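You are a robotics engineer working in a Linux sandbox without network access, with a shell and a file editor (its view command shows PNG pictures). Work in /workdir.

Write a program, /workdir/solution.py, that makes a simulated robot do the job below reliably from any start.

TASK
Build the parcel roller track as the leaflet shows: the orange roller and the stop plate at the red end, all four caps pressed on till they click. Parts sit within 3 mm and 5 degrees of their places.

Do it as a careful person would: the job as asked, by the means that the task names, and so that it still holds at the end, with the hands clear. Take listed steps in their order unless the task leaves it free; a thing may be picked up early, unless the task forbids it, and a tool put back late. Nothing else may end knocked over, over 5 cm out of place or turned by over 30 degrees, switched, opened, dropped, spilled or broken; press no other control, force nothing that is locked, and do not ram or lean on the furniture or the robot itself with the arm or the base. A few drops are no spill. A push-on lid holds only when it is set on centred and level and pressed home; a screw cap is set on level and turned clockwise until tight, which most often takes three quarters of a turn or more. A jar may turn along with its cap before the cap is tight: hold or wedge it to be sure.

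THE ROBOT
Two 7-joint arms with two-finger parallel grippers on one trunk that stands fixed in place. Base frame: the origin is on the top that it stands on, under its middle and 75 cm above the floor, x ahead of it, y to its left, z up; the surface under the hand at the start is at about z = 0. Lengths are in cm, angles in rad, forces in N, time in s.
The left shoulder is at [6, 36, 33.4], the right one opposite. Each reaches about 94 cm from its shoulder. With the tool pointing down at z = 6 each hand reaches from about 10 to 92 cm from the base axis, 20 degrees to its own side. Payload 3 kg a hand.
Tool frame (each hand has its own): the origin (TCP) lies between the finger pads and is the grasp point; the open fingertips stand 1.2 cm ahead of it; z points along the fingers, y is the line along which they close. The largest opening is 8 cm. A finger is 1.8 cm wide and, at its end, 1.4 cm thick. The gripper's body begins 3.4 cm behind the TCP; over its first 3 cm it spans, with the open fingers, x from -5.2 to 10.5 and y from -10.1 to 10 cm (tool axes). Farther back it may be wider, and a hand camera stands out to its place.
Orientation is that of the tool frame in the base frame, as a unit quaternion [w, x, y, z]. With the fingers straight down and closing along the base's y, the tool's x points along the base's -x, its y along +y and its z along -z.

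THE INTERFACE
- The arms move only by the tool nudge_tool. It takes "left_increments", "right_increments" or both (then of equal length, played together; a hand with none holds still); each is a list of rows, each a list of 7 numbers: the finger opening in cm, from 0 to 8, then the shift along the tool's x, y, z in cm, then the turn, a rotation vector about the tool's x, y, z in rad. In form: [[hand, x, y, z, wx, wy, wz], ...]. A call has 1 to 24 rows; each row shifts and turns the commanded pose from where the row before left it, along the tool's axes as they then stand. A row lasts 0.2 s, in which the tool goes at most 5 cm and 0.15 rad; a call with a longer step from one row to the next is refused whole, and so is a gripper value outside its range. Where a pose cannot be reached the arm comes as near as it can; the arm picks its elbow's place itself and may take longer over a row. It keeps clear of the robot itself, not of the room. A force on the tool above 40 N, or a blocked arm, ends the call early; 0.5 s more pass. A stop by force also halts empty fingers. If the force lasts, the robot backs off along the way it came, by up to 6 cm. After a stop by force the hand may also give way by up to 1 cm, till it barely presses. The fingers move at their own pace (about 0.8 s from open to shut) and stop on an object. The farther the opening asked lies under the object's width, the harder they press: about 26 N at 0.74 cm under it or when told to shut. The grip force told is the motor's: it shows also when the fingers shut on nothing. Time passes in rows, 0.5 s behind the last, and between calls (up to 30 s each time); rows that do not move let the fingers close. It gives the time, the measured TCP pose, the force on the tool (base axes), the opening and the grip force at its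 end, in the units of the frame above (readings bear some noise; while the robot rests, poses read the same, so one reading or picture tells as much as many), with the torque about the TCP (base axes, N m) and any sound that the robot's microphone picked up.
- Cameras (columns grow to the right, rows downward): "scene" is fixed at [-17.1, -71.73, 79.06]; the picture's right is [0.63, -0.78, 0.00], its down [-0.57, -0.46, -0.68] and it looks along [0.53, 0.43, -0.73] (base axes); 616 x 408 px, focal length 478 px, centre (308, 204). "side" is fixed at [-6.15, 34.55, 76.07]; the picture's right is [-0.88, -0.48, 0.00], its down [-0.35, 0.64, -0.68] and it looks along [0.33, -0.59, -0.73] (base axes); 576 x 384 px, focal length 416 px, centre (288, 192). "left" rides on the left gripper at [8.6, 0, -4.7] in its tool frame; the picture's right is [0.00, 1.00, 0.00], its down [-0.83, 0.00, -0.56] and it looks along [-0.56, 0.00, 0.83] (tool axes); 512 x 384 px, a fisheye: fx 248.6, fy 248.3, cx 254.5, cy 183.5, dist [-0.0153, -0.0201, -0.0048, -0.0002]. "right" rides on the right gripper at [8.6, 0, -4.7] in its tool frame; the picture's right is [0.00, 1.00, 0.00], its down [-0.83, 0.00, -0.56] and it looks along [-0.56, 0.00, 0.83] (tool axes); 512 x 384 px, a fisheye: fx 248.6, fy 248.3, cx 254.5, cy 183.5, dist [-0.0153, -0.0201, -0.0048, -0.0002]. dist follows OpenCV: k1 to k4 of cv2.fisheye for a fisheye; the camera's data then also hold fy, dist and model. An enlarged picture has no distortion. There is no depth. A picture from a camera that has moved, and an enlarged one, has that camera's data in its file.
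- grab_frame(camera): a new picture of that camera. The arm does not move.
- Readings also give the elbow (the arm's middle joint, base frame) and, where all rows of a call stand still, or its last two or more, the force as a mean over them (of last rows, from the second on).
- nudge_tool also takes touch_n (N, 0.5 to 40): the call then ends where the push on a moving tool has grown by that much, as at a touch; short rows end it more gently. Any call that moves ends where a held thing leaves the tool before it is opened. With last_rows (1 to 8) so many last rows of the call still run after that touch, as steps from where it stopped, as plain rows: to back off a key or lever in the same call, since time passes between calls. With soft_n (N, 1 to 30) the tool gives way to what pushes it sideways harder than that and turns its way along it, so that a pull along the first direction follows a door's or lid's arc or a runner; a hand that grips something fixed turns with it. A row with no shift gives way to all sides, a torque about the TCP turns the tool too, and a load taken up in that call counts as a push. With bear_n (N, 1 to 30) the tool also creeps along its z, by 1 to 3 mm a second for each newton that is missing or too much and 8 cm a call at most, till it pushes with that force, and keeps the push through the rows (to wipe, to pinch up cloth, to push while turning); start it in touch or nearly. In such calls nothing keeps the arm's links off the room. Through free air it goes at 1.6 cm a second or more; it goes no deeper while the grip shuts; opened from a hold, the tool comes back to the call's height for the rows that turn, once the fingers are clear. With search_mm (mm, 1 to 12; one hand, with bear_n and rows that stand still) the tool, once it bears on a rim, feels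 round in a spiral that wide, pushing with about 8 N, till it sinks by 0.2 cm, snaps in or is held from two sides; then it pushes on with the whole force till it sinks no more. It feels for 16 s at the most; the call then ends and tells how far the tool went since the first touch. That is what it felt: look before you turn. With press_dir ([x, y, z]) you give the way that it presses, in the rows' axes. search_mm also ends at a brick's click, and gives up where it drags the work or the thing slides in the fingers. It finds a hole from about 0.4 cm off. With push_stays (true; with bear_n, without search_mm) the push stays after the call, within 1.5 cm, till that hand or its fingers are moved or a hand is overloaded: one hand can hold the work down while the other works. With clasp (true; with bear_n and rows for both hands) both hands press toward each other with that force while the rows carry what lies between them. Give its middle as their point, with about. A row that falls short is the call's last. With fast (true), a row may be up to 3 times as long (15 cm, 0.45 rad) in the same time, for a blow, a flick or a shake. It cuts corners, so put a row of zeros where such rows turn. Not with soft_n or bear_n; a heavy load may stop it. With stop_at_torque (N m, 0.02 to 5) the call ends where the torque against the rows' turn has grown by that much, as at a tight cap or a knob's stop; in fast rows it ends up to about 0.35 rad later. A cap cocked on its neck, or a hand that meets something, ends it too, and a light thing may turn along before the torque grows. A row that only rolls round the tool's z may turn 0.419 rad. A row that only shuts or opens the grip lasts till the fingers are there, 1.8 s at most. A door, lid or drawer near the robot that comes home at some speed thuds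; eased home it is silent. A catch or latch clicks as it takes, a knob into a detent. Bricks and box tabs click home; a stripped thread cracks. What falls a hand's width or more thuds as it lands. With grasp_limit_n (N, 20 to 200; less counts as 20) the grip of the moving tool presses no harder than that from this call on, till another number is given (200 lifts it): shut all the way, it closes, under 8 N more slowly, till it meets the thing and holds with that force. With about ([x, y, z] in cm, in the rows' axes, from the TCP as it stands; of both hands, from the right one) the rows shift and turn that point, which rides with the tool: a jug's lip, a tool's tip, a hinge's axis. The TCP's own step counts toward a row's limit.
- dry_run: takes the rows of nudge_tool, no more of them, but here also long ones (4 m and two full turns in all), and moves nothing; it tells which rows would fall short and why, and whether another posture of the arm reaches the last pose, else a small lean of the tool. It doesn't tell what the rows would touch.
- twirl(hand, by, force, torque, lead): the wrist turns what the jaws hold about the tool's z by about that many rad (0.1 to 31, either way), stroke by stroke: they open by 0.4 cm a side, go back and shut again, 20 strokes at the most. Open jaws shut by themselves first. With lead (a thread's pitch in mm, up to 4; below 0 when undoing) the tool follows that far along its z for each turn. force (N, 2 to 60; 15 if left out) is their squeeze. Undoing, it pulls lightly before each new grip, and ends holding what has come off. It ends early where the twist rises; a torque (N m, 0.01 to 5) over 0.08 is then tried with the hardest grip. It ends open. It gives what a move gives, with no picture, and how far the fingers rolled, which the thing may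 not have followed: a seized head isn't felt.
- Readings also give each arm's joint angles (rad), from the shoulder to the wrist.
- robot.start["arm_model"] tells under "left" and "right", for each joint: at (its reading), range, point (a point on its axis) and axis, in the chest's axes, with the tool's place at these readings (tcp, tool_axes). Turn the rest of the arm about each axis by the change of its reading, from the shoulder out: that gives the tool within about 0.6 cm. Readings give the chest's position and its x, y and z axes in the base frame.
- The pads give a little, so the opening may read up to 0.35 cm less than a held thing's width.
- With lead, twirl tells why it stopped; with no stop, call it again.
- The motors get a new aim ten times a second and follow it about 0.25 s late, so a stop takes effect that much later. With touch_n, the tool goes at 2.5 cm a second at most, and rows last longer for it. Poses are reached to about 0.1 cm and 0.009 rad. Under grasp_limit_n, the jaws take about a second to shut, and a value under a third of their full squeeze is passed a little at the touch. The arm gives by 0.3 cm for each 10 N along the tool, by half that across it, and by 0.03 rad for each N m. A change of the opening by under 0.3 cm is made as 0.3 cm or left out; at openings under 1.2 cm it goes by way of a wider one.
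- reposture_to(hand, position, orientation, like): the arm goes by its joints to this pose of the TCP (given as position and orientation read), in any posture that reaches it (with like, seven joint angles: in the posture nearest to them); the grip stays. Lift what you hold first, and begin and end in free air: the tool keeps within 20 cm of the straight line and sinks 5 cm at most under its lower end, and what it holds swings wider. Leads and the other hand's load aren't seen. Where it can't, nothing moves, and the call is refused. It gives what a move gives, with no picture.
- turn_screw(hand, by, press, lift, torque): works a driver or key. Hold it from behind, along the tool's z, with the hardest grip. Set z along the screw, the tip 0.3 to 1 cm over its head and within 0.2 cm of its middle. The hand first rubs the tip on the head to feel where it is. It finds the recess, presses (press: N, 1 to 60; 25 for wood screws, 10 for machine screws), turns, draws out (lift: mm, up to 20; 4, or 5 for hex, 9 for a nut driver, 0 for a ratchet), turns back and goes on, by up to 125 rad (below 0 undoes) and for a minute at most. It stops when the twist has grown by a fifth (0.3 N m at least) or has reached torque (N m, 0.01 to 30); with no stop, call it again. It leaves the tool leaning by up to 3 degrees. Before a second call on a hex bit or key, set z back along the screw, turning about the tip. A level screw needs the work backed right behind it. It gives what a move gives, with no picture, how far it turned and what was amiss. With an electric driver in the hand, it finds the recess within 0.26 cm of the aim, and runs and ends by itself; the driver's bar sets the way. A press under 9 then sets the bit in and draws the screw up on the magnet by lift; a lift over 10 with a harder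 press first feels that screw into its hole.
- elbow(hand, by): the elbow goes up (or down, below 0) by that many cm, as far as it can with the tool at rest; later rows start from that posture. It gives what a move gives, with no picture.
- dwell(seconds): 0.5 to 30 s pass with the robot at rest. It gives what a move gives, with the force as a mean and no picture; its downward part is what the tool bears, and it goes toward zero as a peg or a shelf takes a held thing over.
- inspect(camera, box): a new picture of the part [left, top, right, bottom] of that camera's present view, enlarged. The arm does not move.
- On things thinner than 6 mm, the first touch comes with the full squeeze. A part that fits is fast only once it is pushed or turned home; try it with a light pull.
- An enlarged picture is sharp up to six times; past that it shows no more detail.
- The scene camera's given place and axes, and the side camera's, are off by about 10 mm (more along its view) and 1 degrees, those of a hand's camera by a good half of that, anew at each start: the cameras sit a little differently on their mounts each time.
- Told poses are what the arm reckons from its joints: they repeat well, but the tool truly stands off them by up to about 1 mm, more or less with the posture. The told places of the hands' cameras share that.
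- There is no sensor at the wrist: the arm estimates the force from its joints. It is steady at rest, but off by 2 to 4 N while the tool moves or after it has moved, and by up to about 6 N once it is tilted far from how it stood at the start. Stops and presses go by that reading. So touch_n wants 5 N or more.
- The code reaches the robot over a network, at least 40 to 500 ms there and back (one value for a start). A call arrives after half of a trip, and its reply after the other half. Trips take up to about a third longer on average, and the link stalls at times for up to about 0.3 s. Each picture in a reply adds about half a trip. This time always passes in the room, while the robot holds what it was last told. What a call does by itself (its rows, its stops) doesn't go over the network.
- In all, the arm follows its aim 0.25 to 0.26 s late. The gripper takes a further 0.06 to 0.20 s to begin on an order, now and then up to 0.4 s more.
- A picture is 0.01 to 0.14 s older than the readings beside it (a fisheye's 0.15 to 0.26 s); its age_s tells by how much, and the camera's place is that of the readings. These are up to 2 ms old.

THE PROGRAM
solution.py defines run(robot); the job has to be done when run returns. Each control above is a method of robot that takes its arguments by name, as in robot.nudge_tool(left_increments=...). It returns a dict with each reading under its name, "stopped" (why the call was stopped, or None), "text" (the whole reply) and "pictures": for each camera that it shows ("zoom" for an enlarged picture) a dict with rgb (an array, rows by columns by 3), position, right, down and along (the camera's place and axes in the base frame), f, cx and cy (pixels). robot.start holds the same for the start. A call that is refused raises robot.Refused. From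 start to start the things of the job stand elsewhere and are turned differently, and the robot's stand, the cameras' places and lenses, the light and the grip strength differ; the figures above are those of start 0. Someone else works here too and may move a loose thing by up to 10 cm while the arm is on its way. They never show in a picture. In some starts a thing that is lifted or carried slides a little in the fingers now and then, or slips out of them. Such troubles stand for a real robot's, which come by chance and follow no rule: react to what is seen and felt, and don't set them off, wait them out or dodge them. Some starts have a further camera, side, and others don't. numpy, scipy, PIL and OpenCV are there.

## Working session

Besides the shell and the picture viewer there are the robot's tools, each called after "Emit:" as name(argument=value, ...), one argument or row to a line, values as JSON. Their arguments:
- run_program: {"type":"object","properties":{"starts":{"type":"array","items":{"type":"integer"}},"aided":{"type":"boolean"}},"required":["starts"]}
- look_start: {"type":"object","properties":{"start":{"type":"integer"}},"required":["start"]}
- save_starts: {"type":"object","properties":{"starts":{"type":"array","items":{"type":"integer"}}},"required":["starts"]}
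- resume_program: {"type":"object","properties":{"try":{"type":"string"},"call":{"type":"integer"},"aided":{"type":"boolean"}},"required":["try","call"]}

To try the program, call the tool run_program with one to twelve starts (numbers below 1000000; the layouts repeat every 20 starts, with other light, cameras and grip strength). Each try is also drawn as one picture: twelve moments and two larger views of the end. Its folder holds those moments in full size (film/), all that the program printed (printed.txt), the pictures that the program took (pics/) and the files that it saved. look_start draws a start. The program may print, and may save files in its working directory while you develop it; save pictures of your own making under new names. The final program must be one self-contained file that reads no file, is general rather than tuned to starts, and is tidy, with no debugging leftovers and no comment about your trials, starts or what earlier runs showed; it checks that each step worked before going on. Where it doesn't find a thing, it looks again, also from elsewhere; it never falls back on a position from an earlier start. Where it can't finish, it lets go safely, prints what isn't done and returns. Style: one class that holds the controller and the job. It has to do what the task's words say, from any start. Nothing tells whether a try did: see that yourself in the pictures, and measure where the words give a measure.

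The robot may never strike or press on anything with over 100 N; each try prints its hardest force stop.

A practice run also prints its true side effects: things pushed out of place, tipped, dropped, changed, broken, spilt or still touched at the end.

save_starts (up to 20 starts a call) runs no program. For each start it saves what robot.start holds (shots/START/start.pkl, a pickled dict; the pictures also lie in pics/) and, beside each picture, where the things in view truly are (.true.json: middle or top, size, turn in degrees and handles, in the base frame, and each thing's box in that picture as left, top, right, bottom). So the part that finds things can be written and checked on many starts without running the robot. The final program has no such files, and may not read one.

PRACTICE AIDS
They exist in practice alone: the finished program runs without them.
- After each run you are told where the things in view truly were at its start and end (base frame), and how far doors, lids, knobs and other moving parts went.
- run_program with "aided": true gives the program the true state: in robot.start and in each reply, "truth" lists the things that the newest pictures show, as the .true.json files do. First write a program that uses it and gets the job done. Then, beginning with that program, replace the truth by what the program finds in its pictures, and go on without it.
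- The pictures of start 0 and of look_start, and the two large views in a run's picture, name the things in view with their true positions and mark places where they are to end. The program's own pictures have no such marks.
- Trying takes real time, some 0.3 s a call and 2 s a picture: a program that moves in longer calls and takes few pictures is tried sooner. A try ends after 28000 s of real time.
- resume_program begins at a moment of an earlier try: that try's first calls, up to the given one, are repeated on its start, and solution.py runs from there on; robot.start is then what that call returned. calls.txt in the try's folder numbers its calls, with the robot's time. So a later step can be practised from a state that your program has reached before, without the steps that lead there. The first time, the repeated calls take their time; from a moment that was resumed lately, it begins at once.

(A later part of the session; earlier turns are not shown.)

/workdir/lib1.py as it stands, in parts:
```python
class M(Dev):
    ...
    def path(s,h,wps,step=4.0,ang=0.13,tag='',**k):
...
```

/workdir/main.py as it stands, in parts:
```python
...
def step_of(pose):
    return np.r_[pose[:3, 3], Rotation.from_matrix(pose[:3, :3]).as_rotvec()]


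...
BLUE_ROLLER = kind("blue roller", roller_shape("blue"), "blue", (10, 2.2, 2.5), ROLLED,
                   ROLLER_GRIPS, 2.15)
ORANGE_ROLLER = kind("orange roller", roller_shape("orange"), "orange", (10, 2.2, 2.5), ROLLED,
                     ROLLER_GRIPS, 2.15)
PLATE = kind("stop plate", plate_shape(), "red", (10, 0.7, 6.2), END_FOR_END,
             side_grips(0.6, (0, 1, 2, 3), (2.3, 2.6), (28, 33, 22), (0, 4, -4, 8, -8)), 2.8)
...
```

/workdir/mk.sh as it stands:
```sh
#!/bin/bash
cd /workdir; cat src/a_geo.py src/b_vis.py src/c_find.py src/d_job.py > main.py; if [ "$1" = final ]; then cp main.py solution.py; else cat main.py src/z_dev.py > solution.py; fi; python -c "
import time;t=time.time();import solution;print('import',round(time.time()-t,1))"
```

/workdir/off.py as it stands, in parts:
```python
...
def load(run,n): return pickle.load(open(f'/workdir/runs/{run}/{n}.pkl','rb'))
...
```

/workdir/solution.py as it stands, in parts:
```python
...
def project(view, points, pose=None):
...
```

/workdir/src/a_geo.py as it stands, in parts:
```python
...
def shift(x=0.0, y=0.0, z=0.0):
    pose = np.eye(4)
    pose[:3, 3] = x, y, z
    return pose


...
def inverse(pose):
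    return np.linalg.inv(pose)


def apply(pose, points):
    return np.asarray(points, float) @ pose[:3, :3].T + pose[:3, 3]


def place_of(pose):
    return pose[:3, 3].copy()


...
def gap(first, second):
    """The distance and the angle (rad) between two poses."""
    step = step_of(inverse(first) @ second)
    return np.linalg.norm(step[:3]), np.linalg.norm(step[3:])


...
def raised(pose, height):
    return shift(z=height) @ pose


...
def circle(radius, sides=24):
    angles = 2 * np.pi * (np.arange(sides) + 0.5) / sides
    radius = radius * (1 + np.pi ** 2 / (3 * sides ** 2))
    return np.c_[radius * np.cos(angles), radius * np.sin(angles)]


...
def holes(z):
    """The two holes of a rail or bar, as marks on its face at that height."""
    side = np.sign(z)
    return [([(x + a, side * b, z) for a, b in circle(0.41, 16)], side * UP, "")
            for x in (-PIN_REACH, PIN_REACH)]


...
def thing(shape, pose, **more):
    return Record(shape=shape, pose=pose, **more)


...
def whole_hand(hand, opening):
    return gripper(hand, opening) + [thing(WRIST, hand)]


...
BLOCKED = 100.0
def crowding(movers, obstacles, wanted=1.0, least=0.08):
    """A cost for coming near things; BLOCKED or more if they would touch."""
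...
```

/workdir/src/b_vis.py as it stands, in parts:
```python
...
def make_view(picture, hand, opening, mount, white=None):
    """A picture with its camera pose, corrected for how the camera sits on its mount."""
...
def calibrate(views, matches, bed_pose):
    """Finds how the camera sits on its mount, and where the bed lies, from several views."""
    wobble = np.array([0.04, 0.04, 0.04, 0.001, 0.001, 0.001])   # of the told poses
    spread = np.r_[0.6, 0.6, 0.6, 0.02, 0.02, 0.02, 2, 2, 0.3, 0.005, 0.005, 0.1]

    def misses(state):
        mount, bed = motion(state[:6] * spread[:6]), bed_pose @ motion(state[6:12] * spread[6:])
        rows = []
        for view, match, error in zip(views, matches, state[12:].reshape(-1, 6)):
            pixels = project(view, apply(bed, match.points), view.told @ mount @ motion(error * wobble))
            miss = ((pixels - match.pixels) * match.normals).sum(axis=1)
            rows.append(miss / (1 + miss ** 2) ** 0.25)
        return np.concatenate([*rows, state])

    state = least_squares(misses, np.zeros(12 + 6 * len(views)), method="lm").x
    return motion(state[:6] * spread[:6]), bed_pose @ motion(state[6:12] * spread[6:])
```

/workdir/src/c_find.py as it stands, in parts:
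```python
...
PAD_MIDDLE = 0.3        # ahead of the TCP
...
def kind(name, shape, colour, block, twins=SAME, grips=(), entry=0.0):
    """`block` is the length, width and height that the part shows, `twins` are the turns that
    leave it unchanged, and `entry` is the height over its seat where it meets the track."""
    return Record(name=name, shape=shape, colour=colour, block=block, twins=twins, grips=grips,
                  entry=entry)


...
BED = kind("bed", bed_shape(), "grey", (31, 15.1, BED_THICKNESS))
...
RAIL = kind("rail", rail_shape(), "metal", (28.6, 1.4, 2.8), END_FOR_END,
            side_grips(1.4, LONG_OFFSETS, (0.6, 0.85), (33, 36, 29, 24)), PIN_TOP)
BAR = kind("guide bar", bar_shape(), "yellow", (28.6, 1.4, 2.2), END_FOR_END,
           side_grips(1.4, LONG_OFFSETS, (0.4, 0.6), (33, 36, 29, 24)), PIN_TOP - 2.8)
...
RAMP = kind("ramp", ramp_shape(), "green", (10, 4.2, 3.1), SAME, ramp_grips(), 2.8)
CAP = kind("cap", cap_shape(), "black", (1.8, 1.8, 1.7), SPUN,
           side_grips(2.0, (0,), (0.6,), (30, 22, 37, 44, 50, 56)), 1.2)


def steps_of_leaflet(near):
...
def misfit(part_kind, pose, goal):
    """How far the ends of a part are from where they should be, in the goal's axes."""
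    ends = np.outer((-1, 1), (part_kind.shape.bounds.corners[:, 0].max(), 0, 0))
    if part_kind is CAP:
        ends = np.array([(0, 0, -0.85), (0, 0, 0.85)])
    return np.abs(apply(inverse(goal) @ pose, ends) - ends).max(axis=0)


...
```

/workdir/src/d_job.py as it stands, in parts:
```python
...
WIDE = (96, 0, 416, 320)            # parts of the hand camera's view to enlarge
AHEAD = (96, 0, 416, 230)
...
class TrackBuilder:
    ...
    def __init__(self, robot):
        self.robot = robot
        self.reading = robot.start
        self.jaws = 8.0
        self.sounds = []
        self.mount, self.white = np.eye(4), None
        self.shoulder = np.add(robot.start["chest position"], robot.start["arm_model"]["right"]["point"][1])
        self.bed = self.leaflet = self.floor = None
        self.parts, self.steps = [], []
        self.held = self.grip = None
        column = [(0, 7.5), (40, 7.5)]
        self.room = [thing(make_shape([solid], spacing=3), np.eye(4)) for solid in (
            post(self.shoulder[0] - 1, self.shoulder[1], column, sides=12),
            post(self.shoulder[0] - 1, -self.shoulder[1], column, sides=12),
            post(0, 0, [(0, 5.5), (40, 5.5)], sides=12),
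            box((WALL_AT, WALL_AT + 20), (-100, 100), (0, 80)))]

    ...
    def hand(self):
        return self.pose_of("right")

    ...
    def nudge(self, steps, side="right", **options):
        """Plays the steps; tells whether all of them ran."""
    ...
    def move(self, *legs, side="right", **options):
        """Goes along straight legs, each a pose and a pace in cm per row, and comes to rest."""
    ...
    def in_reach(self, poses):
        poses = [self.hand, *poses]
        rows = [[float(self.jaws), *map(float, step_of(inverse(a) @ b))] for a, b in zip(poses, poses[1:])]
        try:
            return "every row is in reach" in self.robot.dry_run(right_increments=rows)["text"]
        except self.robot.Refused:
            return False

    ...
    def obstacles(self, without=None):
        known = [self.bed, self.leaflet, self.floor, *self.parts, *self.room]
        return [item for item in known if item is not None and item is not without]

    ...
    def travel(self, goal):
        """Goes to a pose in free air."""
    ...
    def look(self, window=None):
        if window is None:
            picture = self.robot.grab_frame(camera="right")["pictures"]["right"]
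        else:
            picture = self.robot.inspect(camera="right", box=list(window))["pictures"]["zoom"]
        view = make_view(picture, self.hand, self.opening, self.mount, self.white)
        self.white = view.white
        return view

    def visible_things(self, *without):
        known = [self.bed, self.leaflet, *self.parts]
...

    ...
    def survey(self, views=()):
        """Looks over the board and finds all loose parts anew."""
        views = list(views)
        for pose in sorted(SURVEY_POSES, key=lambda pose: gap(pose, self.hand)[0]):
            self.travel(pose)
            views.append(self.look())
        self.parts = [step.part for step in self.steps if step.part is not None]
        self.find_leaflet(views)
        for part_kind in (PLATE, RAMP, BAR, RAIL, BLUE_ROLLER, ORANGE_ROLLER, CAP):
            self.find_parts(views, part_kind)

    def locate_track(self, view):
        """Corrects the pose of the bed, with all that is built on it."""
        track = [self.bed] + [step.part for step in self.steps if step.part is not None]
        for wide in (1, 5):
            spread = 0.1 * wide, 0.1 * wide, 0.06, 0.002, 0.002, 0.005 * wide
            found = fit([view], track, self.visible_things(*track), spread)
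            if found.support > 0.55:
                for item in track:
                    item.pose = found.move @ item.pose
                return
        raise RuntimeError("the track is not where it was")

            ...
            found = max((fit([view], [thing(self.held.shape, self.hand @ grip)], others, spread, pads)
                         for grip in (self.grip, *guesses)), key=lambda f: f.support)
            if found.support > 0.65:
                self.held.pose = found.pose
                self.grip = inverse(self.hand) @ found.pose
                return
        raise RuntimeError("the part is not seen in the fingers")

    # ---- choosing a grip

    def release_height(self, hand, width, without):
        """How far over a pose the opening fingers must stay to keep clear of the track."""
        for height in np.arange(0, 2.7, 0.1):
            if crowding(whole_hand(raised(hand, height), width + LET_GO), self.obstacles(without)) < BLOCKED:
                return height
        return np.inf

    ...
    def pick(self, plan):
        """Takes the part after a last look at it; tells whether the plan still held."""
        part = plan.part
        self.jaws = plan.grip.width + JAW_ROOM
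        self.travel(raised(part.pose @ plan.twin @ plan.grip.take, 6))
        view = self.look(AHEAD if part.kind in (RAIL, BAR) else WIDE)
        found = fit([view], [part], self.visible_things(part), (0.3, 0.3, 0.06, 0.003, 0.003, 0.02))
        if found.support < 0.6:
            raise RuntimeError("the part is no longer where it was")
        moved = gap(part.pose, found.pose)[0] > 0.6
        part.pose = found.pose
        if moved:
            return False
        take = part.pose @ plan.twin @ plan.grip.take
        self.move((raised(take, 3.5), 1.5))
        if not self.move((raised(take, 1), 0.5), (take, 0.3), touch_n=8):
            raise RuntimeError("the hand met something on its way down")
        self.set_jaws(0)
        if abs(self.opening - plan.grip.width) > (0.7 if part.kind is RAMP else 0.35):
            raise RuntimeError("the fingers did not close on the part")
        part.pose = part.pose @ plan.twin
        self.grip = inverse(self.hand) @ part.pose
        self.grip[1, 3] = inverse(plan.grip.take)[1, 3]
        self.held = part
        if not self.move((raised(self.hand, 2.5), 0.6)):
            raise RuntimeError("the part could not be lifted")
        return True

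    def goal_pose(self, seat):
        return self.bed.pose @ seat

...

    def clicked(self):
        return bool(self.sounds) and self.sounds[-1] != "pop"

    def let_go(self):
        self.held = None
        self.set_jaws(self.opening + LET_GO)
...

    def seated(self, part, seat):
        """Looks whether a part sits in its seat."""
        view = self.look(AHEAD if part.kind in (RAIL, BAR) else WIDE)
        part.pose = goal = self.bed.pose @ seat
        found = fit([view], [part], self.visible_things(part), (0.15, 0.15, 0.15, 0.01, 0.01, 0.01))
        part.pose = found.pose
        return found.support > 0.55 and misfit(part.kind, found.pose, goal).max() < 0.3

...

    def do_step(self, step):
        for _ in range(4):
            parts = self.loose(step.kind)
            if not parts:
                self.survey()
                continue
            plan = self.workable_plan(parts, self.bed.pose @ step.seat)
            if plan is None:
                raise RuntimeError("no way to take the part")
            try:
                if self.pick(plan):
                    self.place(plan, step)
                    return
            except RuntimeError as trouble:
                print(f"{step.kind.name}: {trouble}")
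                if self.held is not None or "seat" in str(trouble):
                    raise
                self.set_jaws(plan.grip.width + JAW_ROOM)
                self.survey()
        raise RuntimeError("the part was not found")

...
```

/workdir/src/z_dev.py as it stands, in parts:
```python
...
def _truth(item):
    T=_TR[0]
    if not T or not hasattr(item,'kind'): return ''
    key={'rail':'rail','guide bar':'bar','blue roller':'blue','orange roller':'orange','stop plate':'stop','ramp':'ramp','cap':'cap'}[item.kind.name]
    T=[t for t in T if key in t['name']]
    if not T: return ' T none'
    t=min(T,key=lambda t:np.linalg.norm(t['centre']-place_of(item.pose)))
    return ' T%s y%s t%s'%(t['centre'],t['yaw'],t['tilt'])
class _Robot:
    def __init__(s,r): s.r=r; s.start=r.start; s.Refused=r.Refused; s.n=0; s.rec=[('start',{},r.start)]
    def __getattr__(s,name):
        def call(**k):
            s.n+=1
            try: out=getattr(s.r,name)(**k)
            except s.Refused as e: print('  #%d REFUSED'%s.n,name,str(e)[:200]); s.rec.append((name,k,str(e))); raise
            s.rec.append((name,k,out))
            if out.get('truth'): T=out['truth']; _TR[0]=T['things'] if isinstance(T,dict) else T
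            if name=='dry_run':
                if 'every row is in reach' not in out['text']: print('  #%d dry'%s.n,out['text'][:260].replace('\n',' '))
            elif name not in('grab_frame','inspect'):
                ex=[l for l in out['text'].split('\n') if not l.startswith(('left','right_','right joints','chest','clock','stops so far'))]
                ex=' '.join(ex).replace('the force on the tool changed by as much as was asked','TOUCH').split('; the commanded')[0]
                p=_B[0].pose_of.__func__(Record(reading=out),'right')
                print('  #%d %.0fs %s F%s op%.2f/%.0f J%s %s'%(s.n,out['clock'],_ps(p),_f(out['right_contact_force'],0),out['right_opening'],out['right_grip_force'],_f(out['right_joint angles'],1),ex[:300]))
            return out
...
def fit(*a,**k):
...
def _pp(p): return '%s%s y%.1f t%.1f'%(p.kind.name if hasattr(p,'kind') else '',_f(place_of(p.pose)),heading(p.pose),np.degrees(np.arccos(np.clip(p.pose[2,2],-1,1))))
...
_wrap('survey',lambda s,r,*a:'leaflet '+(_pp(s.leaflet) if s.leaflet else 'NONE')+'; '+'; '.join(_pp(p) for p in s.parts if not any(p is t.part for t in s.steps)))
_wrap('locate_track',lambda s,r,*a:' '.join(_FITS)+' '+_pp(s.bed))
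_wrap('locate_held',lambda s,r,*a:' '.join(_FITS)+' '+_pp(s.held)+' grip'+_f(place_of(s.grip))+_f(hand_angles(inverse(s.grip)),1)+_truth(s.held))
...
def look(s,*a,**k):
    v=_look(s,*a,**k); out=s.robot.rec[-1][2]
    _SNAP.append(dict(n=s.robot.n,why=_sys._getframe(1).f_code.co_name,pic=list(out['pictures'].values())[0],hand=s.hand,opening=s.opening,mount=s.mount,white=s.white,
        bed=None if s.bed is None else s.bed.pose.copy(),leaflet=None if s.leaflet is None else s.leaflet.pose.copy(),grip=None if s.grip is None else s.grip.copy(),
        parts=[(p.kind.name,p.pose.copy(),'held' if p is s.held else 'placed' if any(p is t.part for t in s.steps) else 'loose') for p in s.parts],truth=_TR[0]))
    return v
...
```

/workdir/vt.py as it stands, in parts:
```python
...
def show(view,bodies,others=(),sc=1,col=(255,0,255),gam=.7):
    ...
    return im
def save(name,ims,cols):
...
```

View /workdir/v/a.png

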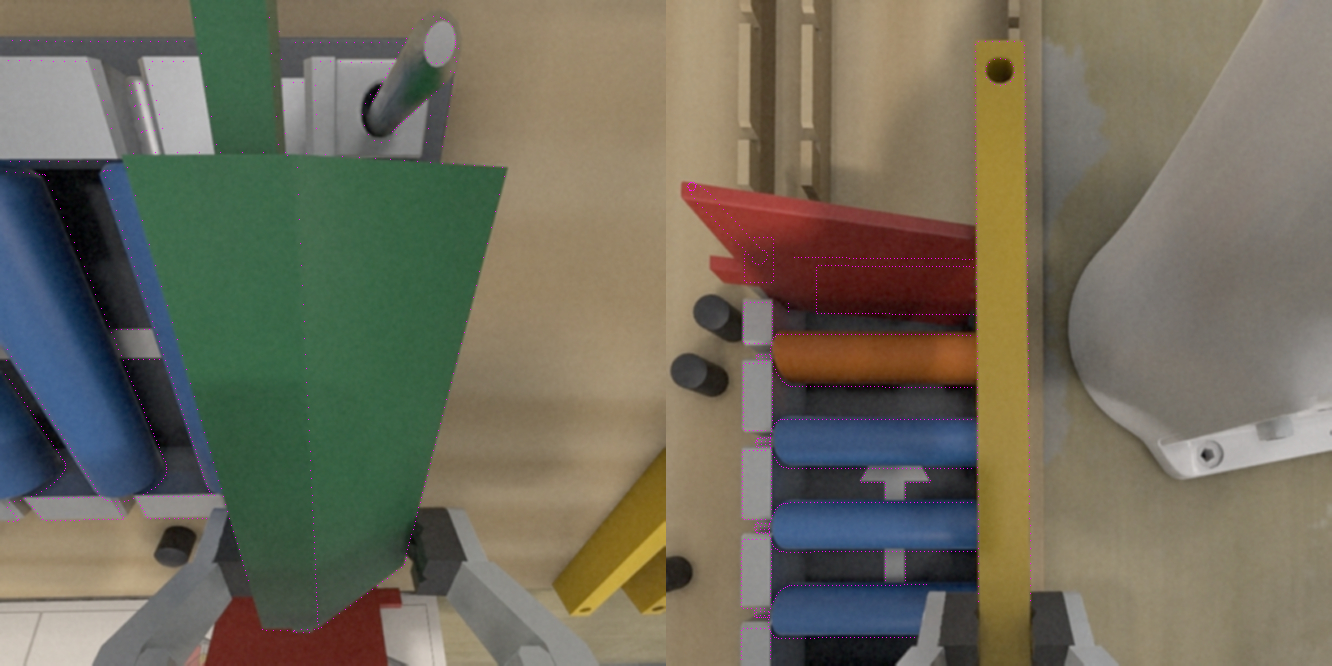

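```bash
cd /workdir && python - <<'E'
import re
s=open('src/d_job.py').read()
a=s.index("    def locate_track(self, view):"); b=s.index("    # ---- choosing a grip")
s=s[:a]+'''    def built(self):
        return [step.part for step in self.steps if step.part is not None]

    def locate_track(self, views, part_kind):
        """Checks where the track is; returns the bed's frame as the part's seat has it."""
        track = [self.bed, *self.built()]
        others = self.visible_things(*track)
        still, moved = (fit(views[:1], track, others, (size, size, 0.02, 3e-4, 3e-4, size / 20))
                        for size in (0.08, 0.6))
        if max(still.support, moved.support) < 0.55:
            raise RuntimeError("the track is not where it was")
        found = moved if moved.support > still.support + 0.05 else still
        if misfit(BED, found.pose, self.bed.pose).max() > 0.2:
            for item in track:
                item.pose = found.move @ item.pose
        # The rails have play on their pins, so what goes into slots is lined up with them.
        guide = track[:1] if part_kind in ON_PINS else track[1:3]
        found = fit(views, guide, self.visible_things(*guide), (0.07, 0.07, 0.02, 3e-4, 3e-4, 0.003))
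        return found.move @ self.bed.pose if found.support > 0.5 else self.bed.pose

    def close_up(self, points):
        """An enlarged picture of the given points."""
        camera = self.hand @ self.camera @ self.mount
        pixels = project(self.fisheye, points, camera)
        local = apply(inverse(camera), points)
        beyond = max(0.0, (-local[:, 1] / local[:, 2]).max() - 0.8)     # over the upper border
        low, high = pixels.min(axis=0) - 14, pixels.max(axis=0) + 14
        middle, half = (low + high) / 2, np.maximum((high - low) / 2, 42)
        half[0] = min(160, max(half[0], 170 * beyond))
        size = np.array(self.fisheye.rgb.shape[1::-1])
        low = np.clip(middle - half, 0, size - 8)
        return self.look(map(int, [*low, *np.clip(np.minimum(middle + half, high + 20), low + 8, size)]))

    def locate_held(self):
        """Measures how the held part lies in the fingers; returns the views that it took."""
        part = self.held
        if self.opening < 0.3:
            raise RuntimeError("the part slipped out of the fingers")
        views = [self.look(AHEAD if part.kind in (RAIL, BAR) else WIDE)]
        others = self.visible_things(part)
        pads = self.hand @ shift(z=PAD_MIDDLE)
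        lean = 0.08 if part.kind is RAMP else 0.015
        found = None
        for wide, grip in product((1, 3), self.likely_grips):
            spread = 0.25 * wide, 0.06 * wide, 0.25 * wide, lean * wide, 0.05 * wide, 0.015
            other = fit(views, [thing(part.shape, self.hand @ grip)], others, spread, pads)
            if found is None or other.support > found.support + 0.01:
                found = other
        if found.support < 0.65:
            raise RuntimeError("the part is not seen in the fingers")
        seen = apply(found.pose, found.matches.points)
        ahead = project(views[0], seen)[:, 1]
        ends = [ahead < ahead.min() + 60, ahead > ahead.max() - 60]
        views += [self.close_up(seen[end]) for end in ([slice(None)] if part.kind is CAP else ends)]
        fine = fit(views, [thing(part.shape, found.pose)], others, (0.1, 0.04, 0.1, 0.015, 0.02, 0.005), pads)
        part.pose = fine.pose if fine.support > 0.55 else found.pose
        self.grip = inverse(self.hand) @ part.pose
        return views

'''+s[b:]
s=s.replace('''        self.white = view.white
''','''        self.white = view.white
        if window is None:
            self.fisheye, self.camera = view, inverse(self.hand) @ view.told
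''')
s=s.replace("        self.mount, self.white = np.eye(4), None\n","        self.mount = np.eye(4)\n        self.white = self.fisheye = self.camera = None\n")
s=s.replace("        self.held = self.grip = None\n","        self.held = self.grip = self.frame = None\n        self.likely_grips = []\n")
s=s.replace("        self.parts = [step.part for step in self.steps if step.part is not None]\n","        self.parts = self.built()\n")
s=s.replace('''        self.grip = inverse(self.hand) @ part.pose
        self.grip[1, 3] = inverse(plan.grip.take)[1, 3]
        self.held = part
''','''        self.held, self.grip = part, inverse(plan.grip.take)
        self.likely_grips = [inverse(plan.grip.hold)]
        if part.kind is RAMP and gap(plan.grip.take, plan.grip.hold)[1] > 0.05:
            self.likely_grips.append(self.grip)
''')
a=s.index("    def goal_pose(self, seat):"); b=s.index("    def clicked(self):")
s=s[:a]+'''    def hand_for(self, seat, height):
        """The pose of the hand that holds the part at a height over its seat."""
        return self.frame @ shift(z=height) @ seat @ inverse(self.grip)

    def off_seat(self, seat, height=0.0):
        return misfit(self.held.kind, self.held.pose, self.frame @ shift(z=height) @ seat)

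    def height_over(self, seat):
        return (inverse(self.frame) @ self.held.pose)[2, 3] - seat[2, 3]

    def align(self, seat, height):
        """Brings the held part exactly over its seat."""
        for _ in range(5):
            if not self.move((self.hand_for(seat, height), 0.6)):
                raise RuntimeError("the part could not be brought over its seat")
            off = self.off_seat(seat, height)
            if max(off[:2]) < 0.06 and off[2] < 0.2:
                return

    def lower(self, seat, *legs, touch=8):
        """Lowers the held part toward its seat; each leg is a height over it and a pace."""
        return self.move(*[(self.hand_for(seat, height), pace) for height, pace in legs], touch_n=touch)

    def insert(self, seat):
        """Lowers the aligned part into its seat; tells whether it got there."""
        part = self.held
        entry, stop = part.kind.entry, 0.0
        if part.kind in (RAIL, BAR):
            free = self.lower(seat, (entry - 0.9, 0.2))
            self.locate_held()
            if not free or self.off_seat(seat, entry - 0.9)[2] > 0.5:
                return False
            self.lower(seat, (0.5, 0.4), (-0.15, 0.15), touch=9)
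        else:
            stop = self.release_height(self.hand_for(seat, 0), self.opening, part)
            if stop > 2.6:
                return False
            self.lower(seat, (max(stop, 0.5), 0.3), (stop or -0.15, 0.15))
        self.locate_held()
        return self.off_seat(seat, stop)[2] < 0.4

    def press_home(self, seat):
        """Sets the held cap on its pin and presses till it clicks."""
        self.sounds.clear()
        self.lower(seat, (0, 0.2), touch=6)
        for force in (14, 22, 30):
            if self.clicked():
                break
            down = self.hand[:3, :3].T @ -self.frame[:3, 2]
            self.nudge([np.zeros(6)] * 4, bear_n=force, search_mm=3, press_dir=list(map(float, down)))
            if self.height_over(seat) > 0.7:
                break
        return self.clicked()

'''+s[b:]
a=s.index("    def seated(self, part, seat):"); b=s.index("    def do_step(self, step):")
s=s[:a]+'''    def beside(self, pose, distance):
        """The pose shifted along its fingers' line, first toward the middle of the track."""
        inward = np.sign(pose[:3, 1] @ (place_of(self.bed.pose) - place_of(pose))) or 1.0
        way = np.r_[pose[:2, 1], 0] * inward * distance
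        return [shift(*way) @ pose, shift(*-way) @ pose]

    def seated(self, part, seat):
        """Looks from two places whether a part sits in its seat."""
        window = AHEAD if part.kind in (RAIL, BAR) else WIDE
        views = [self.look(window)]
        for pose in self.beside(raised(self.hand, 2), 7):
            if crowding(whole_hand(pose, self.jaws), self.obstacles()) < BLOCKED and self.in_reach([pose]):
                self.move((pose, 3.0))
                views.append(self.look(window))
                break
        goal = self.frame @ seat
        others = self.visible_things(part)
        home, astray = (fit(views, [thing(part.shape, goal)], others, np.repeat(sizes, 3))
                        for sizes in ((0.1, 0.01), (0.5, 0.07)))
        found = astray if astray.support > home.support + 0.03 else home
        part.pose = found.pose
        return found.support > 0.55 and misfit(part.kind, found.pose, goal).max() < 0.3

    def place(self, plan, step):
        """Carries the held part to its seat and leaves it there."""
        part = self.held
        seat = inverse(self.bed.pose) @ plan.put
        self.grip = self.likely_grips[0]
        over = raised(plan.put @ plan.grip.hold, part.kind.entry + 1.3)
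        self.travel(self.beside(over, 2.2)[0] if part.kind in ON_PINS else over)
        for along_part in (0, 0, 0.17, -0.17, 0.3, -0.3):
            self.frame = self.locate_track(self.locate_held(), part.kind)
            aim = seat @ shift(x=along_part)
            if part.kind is BAR:        # a little outward, to pass the stop plate
                aim = shift(y=0.05 * np.sign(seat[1, 3])) @ aim
            self.align(aim, part.kind.entry + 0.5)
            if self.press_home(aim) if part.kind is CAP else self.insert(aim):
                break
            self.move((raised(self.hand, part.kind.entry + 1.3 - self.height_over(seat)), 0.5))
        else:
            raise RuntimeError("the part does not go into its seat")
        self.let_go()
        if not self.seated(part, seat) or (part.kind is CAP and not self.clicked()):
            raise RuntimeError("the part is not in its seat")
        step.part, part.pose = part, self.bed.pose @ seat

'''+s[b:]
open('src/d_job.py','w').write(s)
s=open('src/c_find.py').read()
s=s.replace('''44, 50, 56)), 1.2)
''','''44, 50, 56)), 1.2)
ON_PINS = RAIL, BAR, CAP
''')
open('src/c_find.py','w').write(s)
s=open('src/a_geo.py').read()
s=s.replace("circle(0.41, 16)","circle(0.395, 16)")
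open('src/a_geo.py','w').write(s)
s=open('src/z_dev.py').read()
s=s.replace("pic=list(out['pictures'].values())[0]","pic={a:b for a,b in list(out['pictures'].values())[0].items() if a!='rgb'},box=a")
s=s.replace("v=_look(s,*a,**k);","a=[list(x) for x in a]; v=_look(s,*a,**k); a=a[0] if a else None;")
s=s.replace("pic={a:b for a,b in","pic={c:b for c,b in").replace("if a!='rgb'","if c!='rgb'")
s=s.replace("' '.join(_FITS)+' '+_pp(s.bed))","' '.join(_FITS)+' '+_pp(Record(pose=r)))")
s=s.replace("s.rec.append((name,k,out))","s.rec.append((name,k,{a:b for a,b in out.items() if a not in('pictures','truth')})); s.last=out")
s=s.replace("out=s.robot.rec[-1][2]","out=s.robot.last")
s=s.replace("s.rec=[('start',{},r.start)]","s.rec=[('start',{},{a:b for a,b in r.start.items() if a not in('pictures','truth')})]")
s=s.replace(" F%s op%.2f/%.0f J%s %s'"," F%s op%.2f J%s %s'").replace("out['right_opening'],out['right_grip_force'],","out['right_opening'],")
s=s.replace("truth=_TR[0]))","truth=[(t['name'],list(t['centre']),t['yaw'],t['tilt']) for t in _TR[0] or []]))")
open('src/z_dev.py','w').write(s)
E
grep -n "is RAIL\|in (RAIL" src/d_job.py | wc -l; ./mk.sh; python - <<'E'
import sys; sys.path.insert(0,'/workdir')
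from types import SimpleNamespace as R
import solution as S
print(S.RAIL in S.ON_PINS, S.PLATE in S.ON_PINS, S.ORANGE_ROLLER in (S.BLUE_ROLLER,))
E
```

```text
4
import 0.6
True False False
```

Emit:
run_program(
  starts=[0,1],
  aided=true,
)

```text
start 0: the program ran to its end; ended at 122 s after 96 calls; force stops 0; side effects: none; picture: runs/016_start0/film.png
truly, at the start (base frame, cm): slotted rail middle [29.8, -4.0, 2.0], turned 0.0 degrees; yellow guide bar middle [29.8, 6.4, 1.7], turned 0.0 degrees; slotted rail middle [29.8, 1.2, 2.0], turned 0.0 degrees; yellow guide bar middle [29.8, 11.6, 1.7], turned 0.0 degrees; blue roller middle [22.4, -45.6, 2.1], turned -90.0 degrees; blue roller middle [22.4, -58.6, 2.1], turned -90.0 degrees; blue roller middle [37.2, -45.6, 2.1], turned -90.0 degrees; blue roller middle [37.2, -52.1, 2.1], turned -90.0 degrees; orange brake roller middle [22.4, -52.1, 2.1], turned -90.0 degrees; red stop plate middle [40.3, -13.5, 3.9], turned 0.0 degrees; green ramp middle [39.2, -33.0, 2.2], turned 0.0 degrees; push cap middle [34.8, -10.0, 1.5], turned -90.0 degrees; push cap middle [36.8, -21.0, 1.5], turned 55.0 degrees; push cap middle [34.8, -32.5, 1.5], turned -90.0 degrees; push cap middle [33.6, -35.8, 1.5], turned 94.0 degrees; track leaflet middle [55.2, -24.0, 13.3], turned -90.0 degrees
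truly, at the end (base frame, cm): slotted rail middle [29.4, -24.1, 2.8], turned 90.0 degrees; yellow guide bar middle [29.8, 6.4, 1.7], turned 0.0 degrees; slotted rail middle [17.8, -23.9, 2.8], turned 90.0 degrees; yellow guide bar middle [29.8, 11.6, 1.7], turned 0.0 degrees; blue roller middle [22.4, -45.6, 2.1], turned -90.0 degrees; blue roller middle [22.4, -58.6, 2.1], turned -90.0 degrees; blue roller middle [37.2, -45.6, 2.1], turned -90.0 degrees; blue roller middle [37.2, -52.1, 2.1], turned -90.0 degrees; orange brake roller middle [22.4, -52.1, 2.1], turned -90.0 degrees; red stop plate middle [40.3, -13.5, 3.9], turned 0.0 degrees; green ramp middle [39.2, -33.0, 2.2], turned 0.0 degrees; push cap middle [34.8, -10.0, 1.5], turned -90.0 degrees; push cap middle [36.8, -21.0, 1.5], turned 55.0 degrees; push cap middle [34.8, -32.5, 1.5], turned -90.0 degrees; push cap middle [33.6, -35.8, 1.5], turned 93.0 degrees; washcloth middle [23.0, -79.8, 2.2], its own corners [[21.9, -84.6, 0.3], [29.1, -75.8, 0.3], [19.6, -77.7, 3.9], [13.7, -86.8, 0.3]], 28% lying open
done 2 /15 Traceback (most recent call last):

start 1: the program ran to its end; ended at 131 s after 93 calls; force stops 0; side effects: none; picture: runs/016_start1/film.png
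truly, at the start (base frame, cm): slotted rail middle [29.8, -4.0, 2.0], turned 0.0 degrees; yellow guide bar middle [29.8, 6.4, 1.7], turned 0.0 degrees; slotted rail middle [29.8, 1.2, 2.0], turned 0.0 degrees; yellow guide bar middle [36.4, 11.9, 1.7], turned 1.0 degrees; blue roller middle [22.4, -45.6, 2.1], turned -90.0 degrees; blue roller middle [22.4, -58.6, 2.1], turned -90.0 degrees; blue roller middle [37.2, -45.6, 2.1], turned -90.0 degrees; blue roller middle [37.2, -52.1, 2.1], turned -90.0 degrees; orange brake roller middle [22.4, -52.1, 2.1], turned -90.0 degrees; red stop plate middle [40.3, -13.5, 3.9], turned 0.0 degrees; green ramp middle [39.2, -33.0, 2.2], turned 0.0 degrees; push cap middle [34.4, -7.0, 1.5], turned -178.0 degrees; push cap middle [36.8, -18.1, 1.5], turned 14.0 degrees; push cap middle [34.8, -32.5, 1.5], turned -90.0 degrees; push cap middle [34.8, -38.0, 1.5], turned -90.0 degrees; track leaflet middle [55.2, -24.0, 13.3], turned -90.0 degrees
truly, at the end (base frame, cm): slotted rail middle [29.4, -24.0, 2.8], turned 90.0 degrees; yellow guide bar middle [29.8, 6.4, 1.7], turned 0.0 degrees; slotted rail middle [17.9, -24.0, 2.8], turned 90.0 degrees; yellow guide bar middle [36.4, 11.9, 1.7], turned 1.0 degrees; blue roller middle [22.4, -45.6, 2.1], turned -90.0 degrees; blue roller middle [22.4, -58.6, 2.1], turned -90.0 degrees; blue roller middle [37.2, -45.6, 2.1], turned -90.0 degrees; blue roller middle [37.2, -52.1, 2.1], turned -90.0 degrees; orange brake roller middle [22.4, -52.1, 2.1], turned -90.0 degrees; red stop plate middle [40.3, -13.5, 3.9], turned 0.0 degrees; green ramp middle [39.2, -33.0, 2.2], turned 0.0 degrees; push cap middle [34.4, -7.0, 1.5], turned -178.0 degrees; push cap middle [36.8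, -18.1, 1.5], turned 14.0 degrees; push cap middle [34.8, -32.5, 1.5], turned -90.0 degrees; push cap middle [34.8, -38.0, 1.5], turned -90.0 degrees; right drawer of the table middle [9.8, -54.0, -9.5], slid to 0.0 (shut 0.0, open 31.0)
truly, parts that move: right drawer of the table slides from 0 (shut) to 310 (open) mm: 0 at the start, 0 to 0 on the way, 0 at the end
done 2 /15 Traceback (most recent call last):
```

```bash
cd /workdir && cat > lg.sh <<'E'
#!/bin/bash
# lg.sh run [from-pattern] : vision/summary lines only
awk -v p="${2:-.}" '$0~p{f=1} f' runs/$1/log.txt | grep -v "^  #" | cut -c1-${W:-200}
E
chmod +x lg.sh; ./lg.sh 016_start0 workable; ls runs/016_start0
```

```text
workable_plan rail[29.79 1.07 2.07] y0.0 t0.0 cost 1.9 take[33.15 1.07 3.17][-0 33 -0] put[17.74 -20.72 3.89][90 33 0] hold[2.22 0.00 2.76] 
pick True 1.00/281  T[29.8, 1.1, 4.5] y0.0 t0 
locate_held 1.00/180 1.00/180 0.65/301 rail[19.90 -24.09 10.42] y90.0 t0.6 grip[2.29 0.07 2.76][0.3 33.2 0.8] T[19.9, -24.0, 10.3] y90.0 t0 
locate_track 0.93/450 0.93/450 0.75/777 [23.59 -24.02 1.28] y-90.2 t0.2 
locate_held 1.00/180 1.00/180 1.00/293 rail[17.80 -24.08 8.04] y89.9 t0.7 grip[2.33 0.04 2.76][-0.1 33.2 -0.2] T[17.8, -24.0, 8.0] y90.0 t1 
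locate_held 1.00/184 1.00/184 1.00/306 rail[17.77 -24.02 2.86] y89.7 t0.2 grip[2.35 0.01 2.79][-0.2 33.3 0.1] T[17.8, -23.9, 2.8] y90.0 t0 
insert True h0.17 
seated True 0.99/549 0.99/549 rail[17.79 -24.04 2.82] y89.7 t0.2 off[0.04 0.14 0.08] T[17.8, -23.9, 2.8] y90.0 t0 
workable_plan rail[29.80 -4.07 2.00] y-0.1 t0.2 cost 1.7 take[31.44 -4.08 2.87][-0 29 -0] put[29.44 -22.44 3.61][90 29 0] hold[1.02 0.00 1.55] 
pick True 1.00/271  T[29.7, -4.1, 4.5] y0.0 t0 
locate_held 1.00/166 1.00/166 0.98/267 rail[27.34 -24.19 10.38] y90.5 t0.2 grip[1.13 0.03 1.58][-0.1 28.9 -0.0] T[27.4, -24.1, 10.3] y90.0 t0 
locate_track 0.96/450 0.95/450 0.76/627 [23.54 -24.14 1.30] y-89.9 t0.2 
locate_held 1.00/166 0.99/166 0.99/267 rail[29.42 -24.09 7.98] y89.9 t0.3 grip[1.12 0.07 1.60][-0.1 28.9 0.1] T[29.5, -24.0, 8.0] y90.0 t0 
locate_held 1.00/166 1.00/166 0.99/267 rail[29.38 -24.18 2.84] y89.9 t0.2 grip[1.11 0.02 1.60][0.0 28.9 0.2] T[29.4, -24.1, 2.8] y90.0 t0 
insert True h0.16 
seated True 0.97/523 0.97/523 rail[29.38 -24.20 2.78] y89.9 t0.2 off[0.11 0.09 0.08] T[29.4, -24.1, 2.8] y90.0 t0 
workable_plan orange roller[22.32 -52.18 2.08] y0.2 t0.1 cost 1.9 take[22.47 -52.18 2.94][0 30 -0] put[23.74 -32.68 4.14][-0 30 -0] hold[-0.30 0.00 0.82] 
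Traceback (most recent call last):
  File "solution.py", line 1283, in run
    try: b.build()
         ~~~~~~~^^
  File "solution.py", line 1203, in build
    self.do_step(step)
    ~~~~~~~~~~~~^^^^^^
  File "solution.py", line 1251, in g
    try: r=f(s,*a,**k)
           ~^^^^^^^^^^
  File "solution.py", line 1183, in do_step
    if self.pick(plan):
       ~~~~~~~~~^^^^^^
  File "solution.py", line 1251, in g
    try: r=f(s,*a,**k)
           ~^^^^^^^^^^
  File "solution.py", line 1041, in pick
    view = self.look(AHEAD if part.kind in (RAIL, BAR) else WIDE)
  File "solution.py", line 1278, in look
    parts=[(p.kind.name,p.pose.copy(),'held' if p is s.held else 'placed' if any(p is t.part for t in s.steps) else 'loose') for p in s.parts],truth=[(t['name'],list(t['centre']),t['yaw'],t['tilt']) f
                                                                                                                                                                                   ~^^^^^^^
KeyError: 'yaw'
cpu 15 real 183
calls.pkl
calls.txt
film
film.png
log.txt
pics
printed.txt
snap.pkl
solution.py
```

```bash
cd /workdir && sed -i "s/t\['yaw'\],t\['tilt'\]) for t in _TR\[0\] or \[\]\]/t.get('yaw'),t.get('tilt')) for t in _TR[0] or [] if 'centre' in t]/" src/z_dev.py && sed -i "s/T=\[t for t in T if key in t\['name'\]\]/T=[t for t in T if key in t['name'] and 'yaw' in t and 'tilt' in t]/" src/z_dev.py && sed -i 's/0.02, 2, 2, 0.3, 0.005/0.02, 2, 2, 0.1, 0.005/' src/b_vis.py && ./mk.sh && cat >> vt.py <<'E'
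KINDS={k.name:k for k in (RAIL,BAR,BLUE_ROLLER,ORANGE_ROLLER,PLATE,RAMP,CAP)}
def snaps(run):
    S=pickle.load(open(f'/workdir/runs/{run}/snap.pkl','rb')); F=sorted(f for f in glob.glob(f'/workdir/runs/{run}/pics/*.png') if '/000_' not in f)
    F.sort(key=lambda f:int(os.path.basename(f).split('_')[0]))
    assert len(F)==len(S),(len(F),len(S))
    for s,f in zip(S,F): s['file']=f
    return {s['n']:s for s in S}
def sv(s,mount=None):
    p=dict(s['pic']); p['rgb']=np.array(Image.open(s['file']).convert('RGB')); return make_view(p,s['hand'],s['opening'],s['mount'] if mount is None else mount,s['white'])
def sthings(s):
    T=[thing(KINDS[k].shape,p,kind=KINDS[k],state=st) for k,p,st in s['parts']]
    return [thing(BED.shape,s['bed'],kind=BED,state='bed')]+T
E
cat > t1.py <<'E'
from vt import *
S=snaps('016_start0')
N=[n for n in S if S[n]['why'] in('locate_held','close_up')]
print([(n,S[n]['why'][0],S[n]['box'],round(S[n]['pic']['f'])) for n in N[:6]])
ims=[]
for n in N[:6]:
    s=S[n]; v=sv(s); T=sthings(s); h=[t for t in T if t.state=='held'][0]
    ims.append(show(v,[h,T[0]],T,0.85))
save('a',ims,3)
E
python t1.py
```

```text
import 0.5Traceback (most recent call last):
  File "/workdir/t1.py", line 2, in <module>
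    S=snaps('016_start0')
  File "/workdir/vt.py", line 28, in snaps
    assert len(F)==len(S),(len(F),len(S))
           ^^^^^^^^^^^^^^
AssertionError: (35, 34)
```

View /workdir/v/a.png

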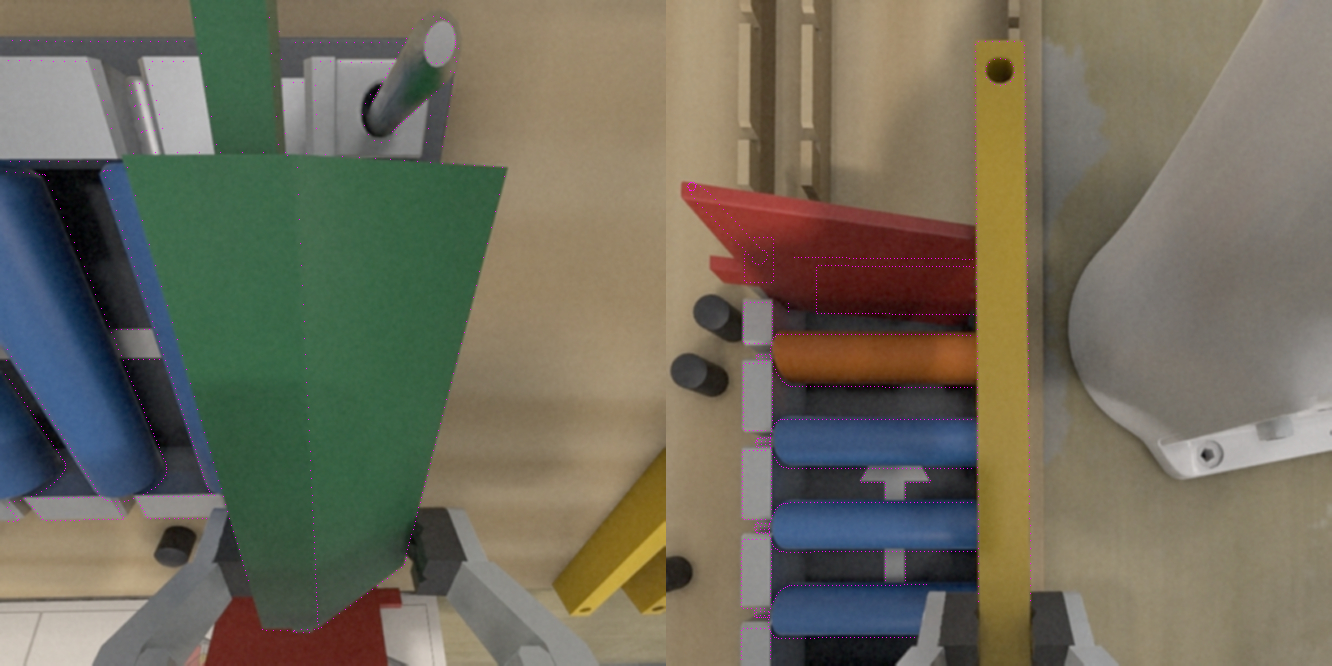

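```bash
cd /workdir && sed -i 's/assert len(F)==len(S),/assert 0<=len(F)-len(S)<=1,/' vt.py && python t1.py && sed -n '/#42 /,/#50 /p' runs/016_start0/log.txt | cut -c1-150 | head -5; sed -n 40,47p runs/016_start0/calls.txt
```

```text
[(43, 'l', [96, 0, 416, 230], 237), (44, 'c', [133, 0, 311, 8], 507), (45, 'c', [224, 204, 308, 288], 1366), (52, 'l', [96, 0, 416, 230], 237), (53, 'c', [131, 0, 312, 8], 497), (54, 'c', [224, 204, 308, 288], 1366)]
  #42 62s [19.98 -20.66 11.45][90 33 0] F[-1 -0 -4] op1.38 J[0.5 -0.3 0.6 3.0 -0.2 0.9 -0.4] 
locate_held 1.00/180 1.00/180 0.65/301 rail[19.90 -24.09 10.42] y90.0 t0.6 grip[2.29 0.07 2.76][0.3 33.2 0.8] T[19.9, -24.0, 10.3] y90.0 t0 
locate_track 0.93/450 0.93/450 0.75/777 [23.59 -24.02 1.28] y-90.2 t0.2 
  #46 65s [17.85 -20.52 10.42][90 33 1] F[0 -1 -3] op1.38 J[0.5 -0.3 0.6 3.0 -0.1 0.9 -0.4] 
  #47 66s [17.86 -20.54 10.46][90 33 1] F[0 -1 -3] op1.38 J[0.5 -0.3 0.6 3.0 -0.1 0.9 -0.4] 
40 56.8 s nudge_tool
41 57.0 s dry_run
42 62.0 s nudge_tool
43 62.2 s inspect
44 62.4 s inspect
45 62.6 s inspect
46 64.6 s nudge_tool
47 65.6 s nudge_tool
```

View /workdir/v/a.png

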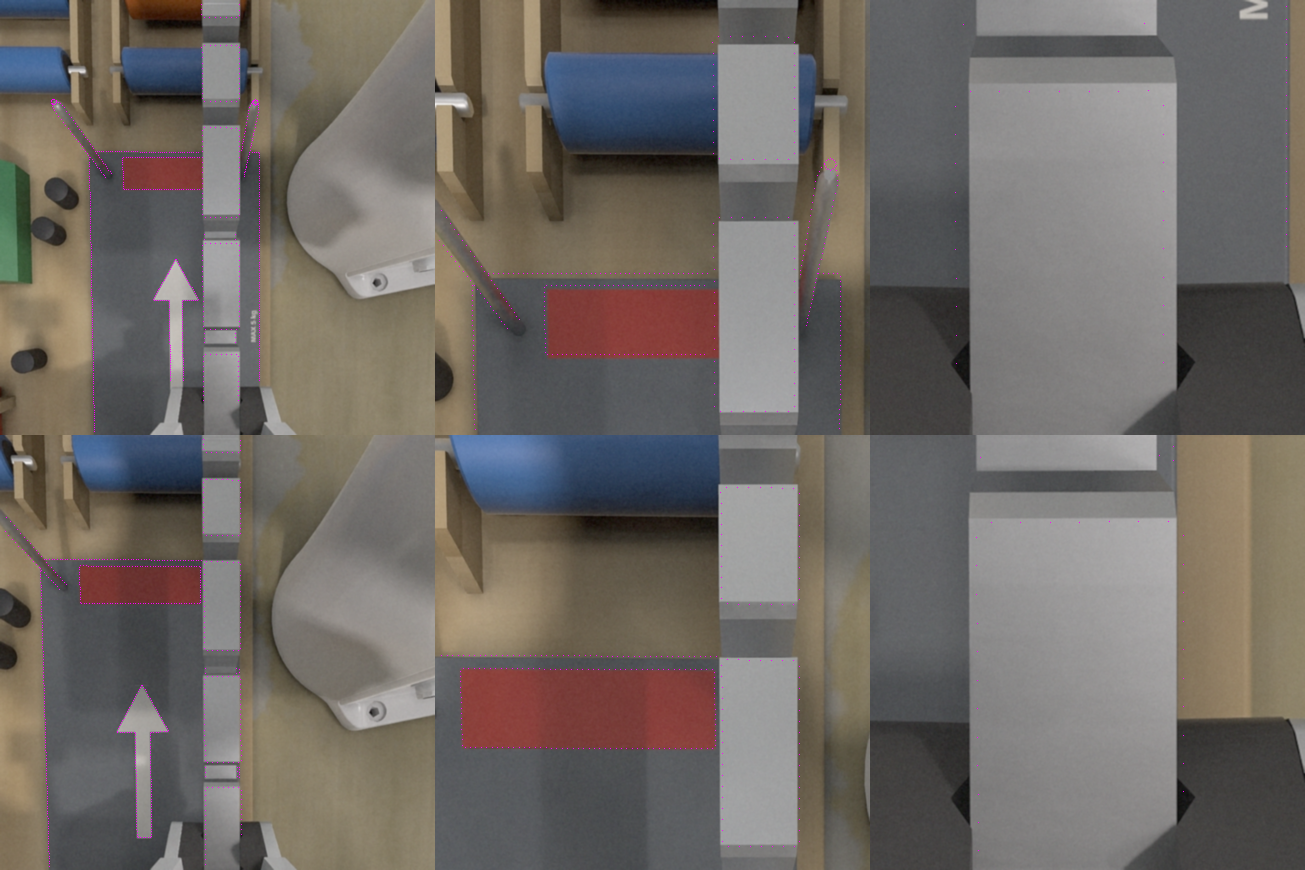

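```bash
cd /workdir && cat > t1.py <<'E'
from vt import *
for run in ('016_start0','016_start1'):
  S=snaps(run); C=pickle.load(open(f'runs/{run}/calls.pkl','rb'))
  for n in S:
    if S[n]['why'] in('locate_held','close_up') and n<80:
        v=sv(S[n]); o=C[n][2]
        print(n,o['clock'],step_of(inverse(S[n]['hand'])@v.told)*[1,1,1,100,100,100],o.get('right_position'),S[n]['pic'].get('age_s'))
print(C[43][2].keys())
E
python t1.py
```

```text
Traceback (most recent call last):
  File "/workdir/t1.py", line 7, in <module>
    print(n,o['clock'],step_of(inverse(S[n]['hand'])@v.told)*[1,1,1,100,100,100],o.get('right_position'),S[n]['pic'].get('age_s'))
            ~^^^^^^^^^
KeyError: 'clock'
```

```bash
cd /workdir && sed -i "s/o\['clock'\],//" t1.py && python t1.py
```

```text
43 [  8.66   -0.01   -4.669 -47.062 -46.855 151.843] None 0.161
44 [  8.585   0.049  -4.611 -47.243 -47.05  151.824] None 0.168
45 [  8.599   0.049  -4.613 -47.278 -47.028 151.801] None 0.181
52 [  8.672   0.009  -4.696 -46.833 -46.842 151.905] None 0.171
53 [  8.672   0.009  -4.696 -46.833 -46.85  151.905] None 0.187
54 [  8.672   0.009  -4.696 -46.833 -46.85  151.905] None 0.167
56 [  8.684  -0.01   -4.676 -46.798 -46.795 151.886] None 0.18
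57 [  8.692  -0.01   -4.671 -46.808 -46.808 151.878] None 0.164
58 [  8.692  -0.01   -4.671 -46.807 -46.824 151.874] None 0.177
75 [  8.693  -0.009  -4.692 -46.841 -46.809 151.806] None 0.179
76 [  8.693  -0.009  -4.692 -46.851 -46.773 151.844] None 0.186
77 [  8.693  -0.009  -4.692 -46.857 -46.752 151.851] None 0.166
43 [  8.471   0.071  -4.774 -46.755 -46.942 151.834] None 0.188
44 [  8.471   0.071  -4.774 -46.761 -46.928 151.842] None 0.188
45 [  8.471   0.071  -4.774 -46.757 -46.924 151.843] None 0.198
48 [  8.485   0.06   -4.777 -46.729 -46.93  151.91 ] None 0.21
49 [  8.493   0.06   -4.772 -46.749 -46.913 151.935] None 0.21
50 [  8.493   0.06   -4.772 -46.745 -46.917 151.936] None 0.196
52 [  8.5     0.051  -4.812 -46.756 -46.777 152.005] None 0.188
53 [  8.5     0.051  -4.812 -46.755 -46.778 152.   ] None 0.208
54 [  8.5     0.051  -4.812 -46.755 -46.778 152.   ] None 0.181
71 [  8.51    0.067  -4.798 -46.799 -46.905 152.131] None 0.186
72 [  8.542   0.078  -4.814 -46.808 -46.885 152.164] None 0.199
73 [  8.542   0.078  -4.814 -46.795 -46.883 152.178] None 0.183
77 [  8.494   0.1    -4.79  -46.925 -46.853 152.043] None 0.181
78 [  8.494   0.1    -4.79  -46.918 -46.861 152.046] None 0.2
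79 [  8.494   0.1    -4.79  -46.917 -46.862 152.041] None 0.21
dict_keys(['stopped', 'text', '0.95 times; it has an f, cx and cy of its own'])
```

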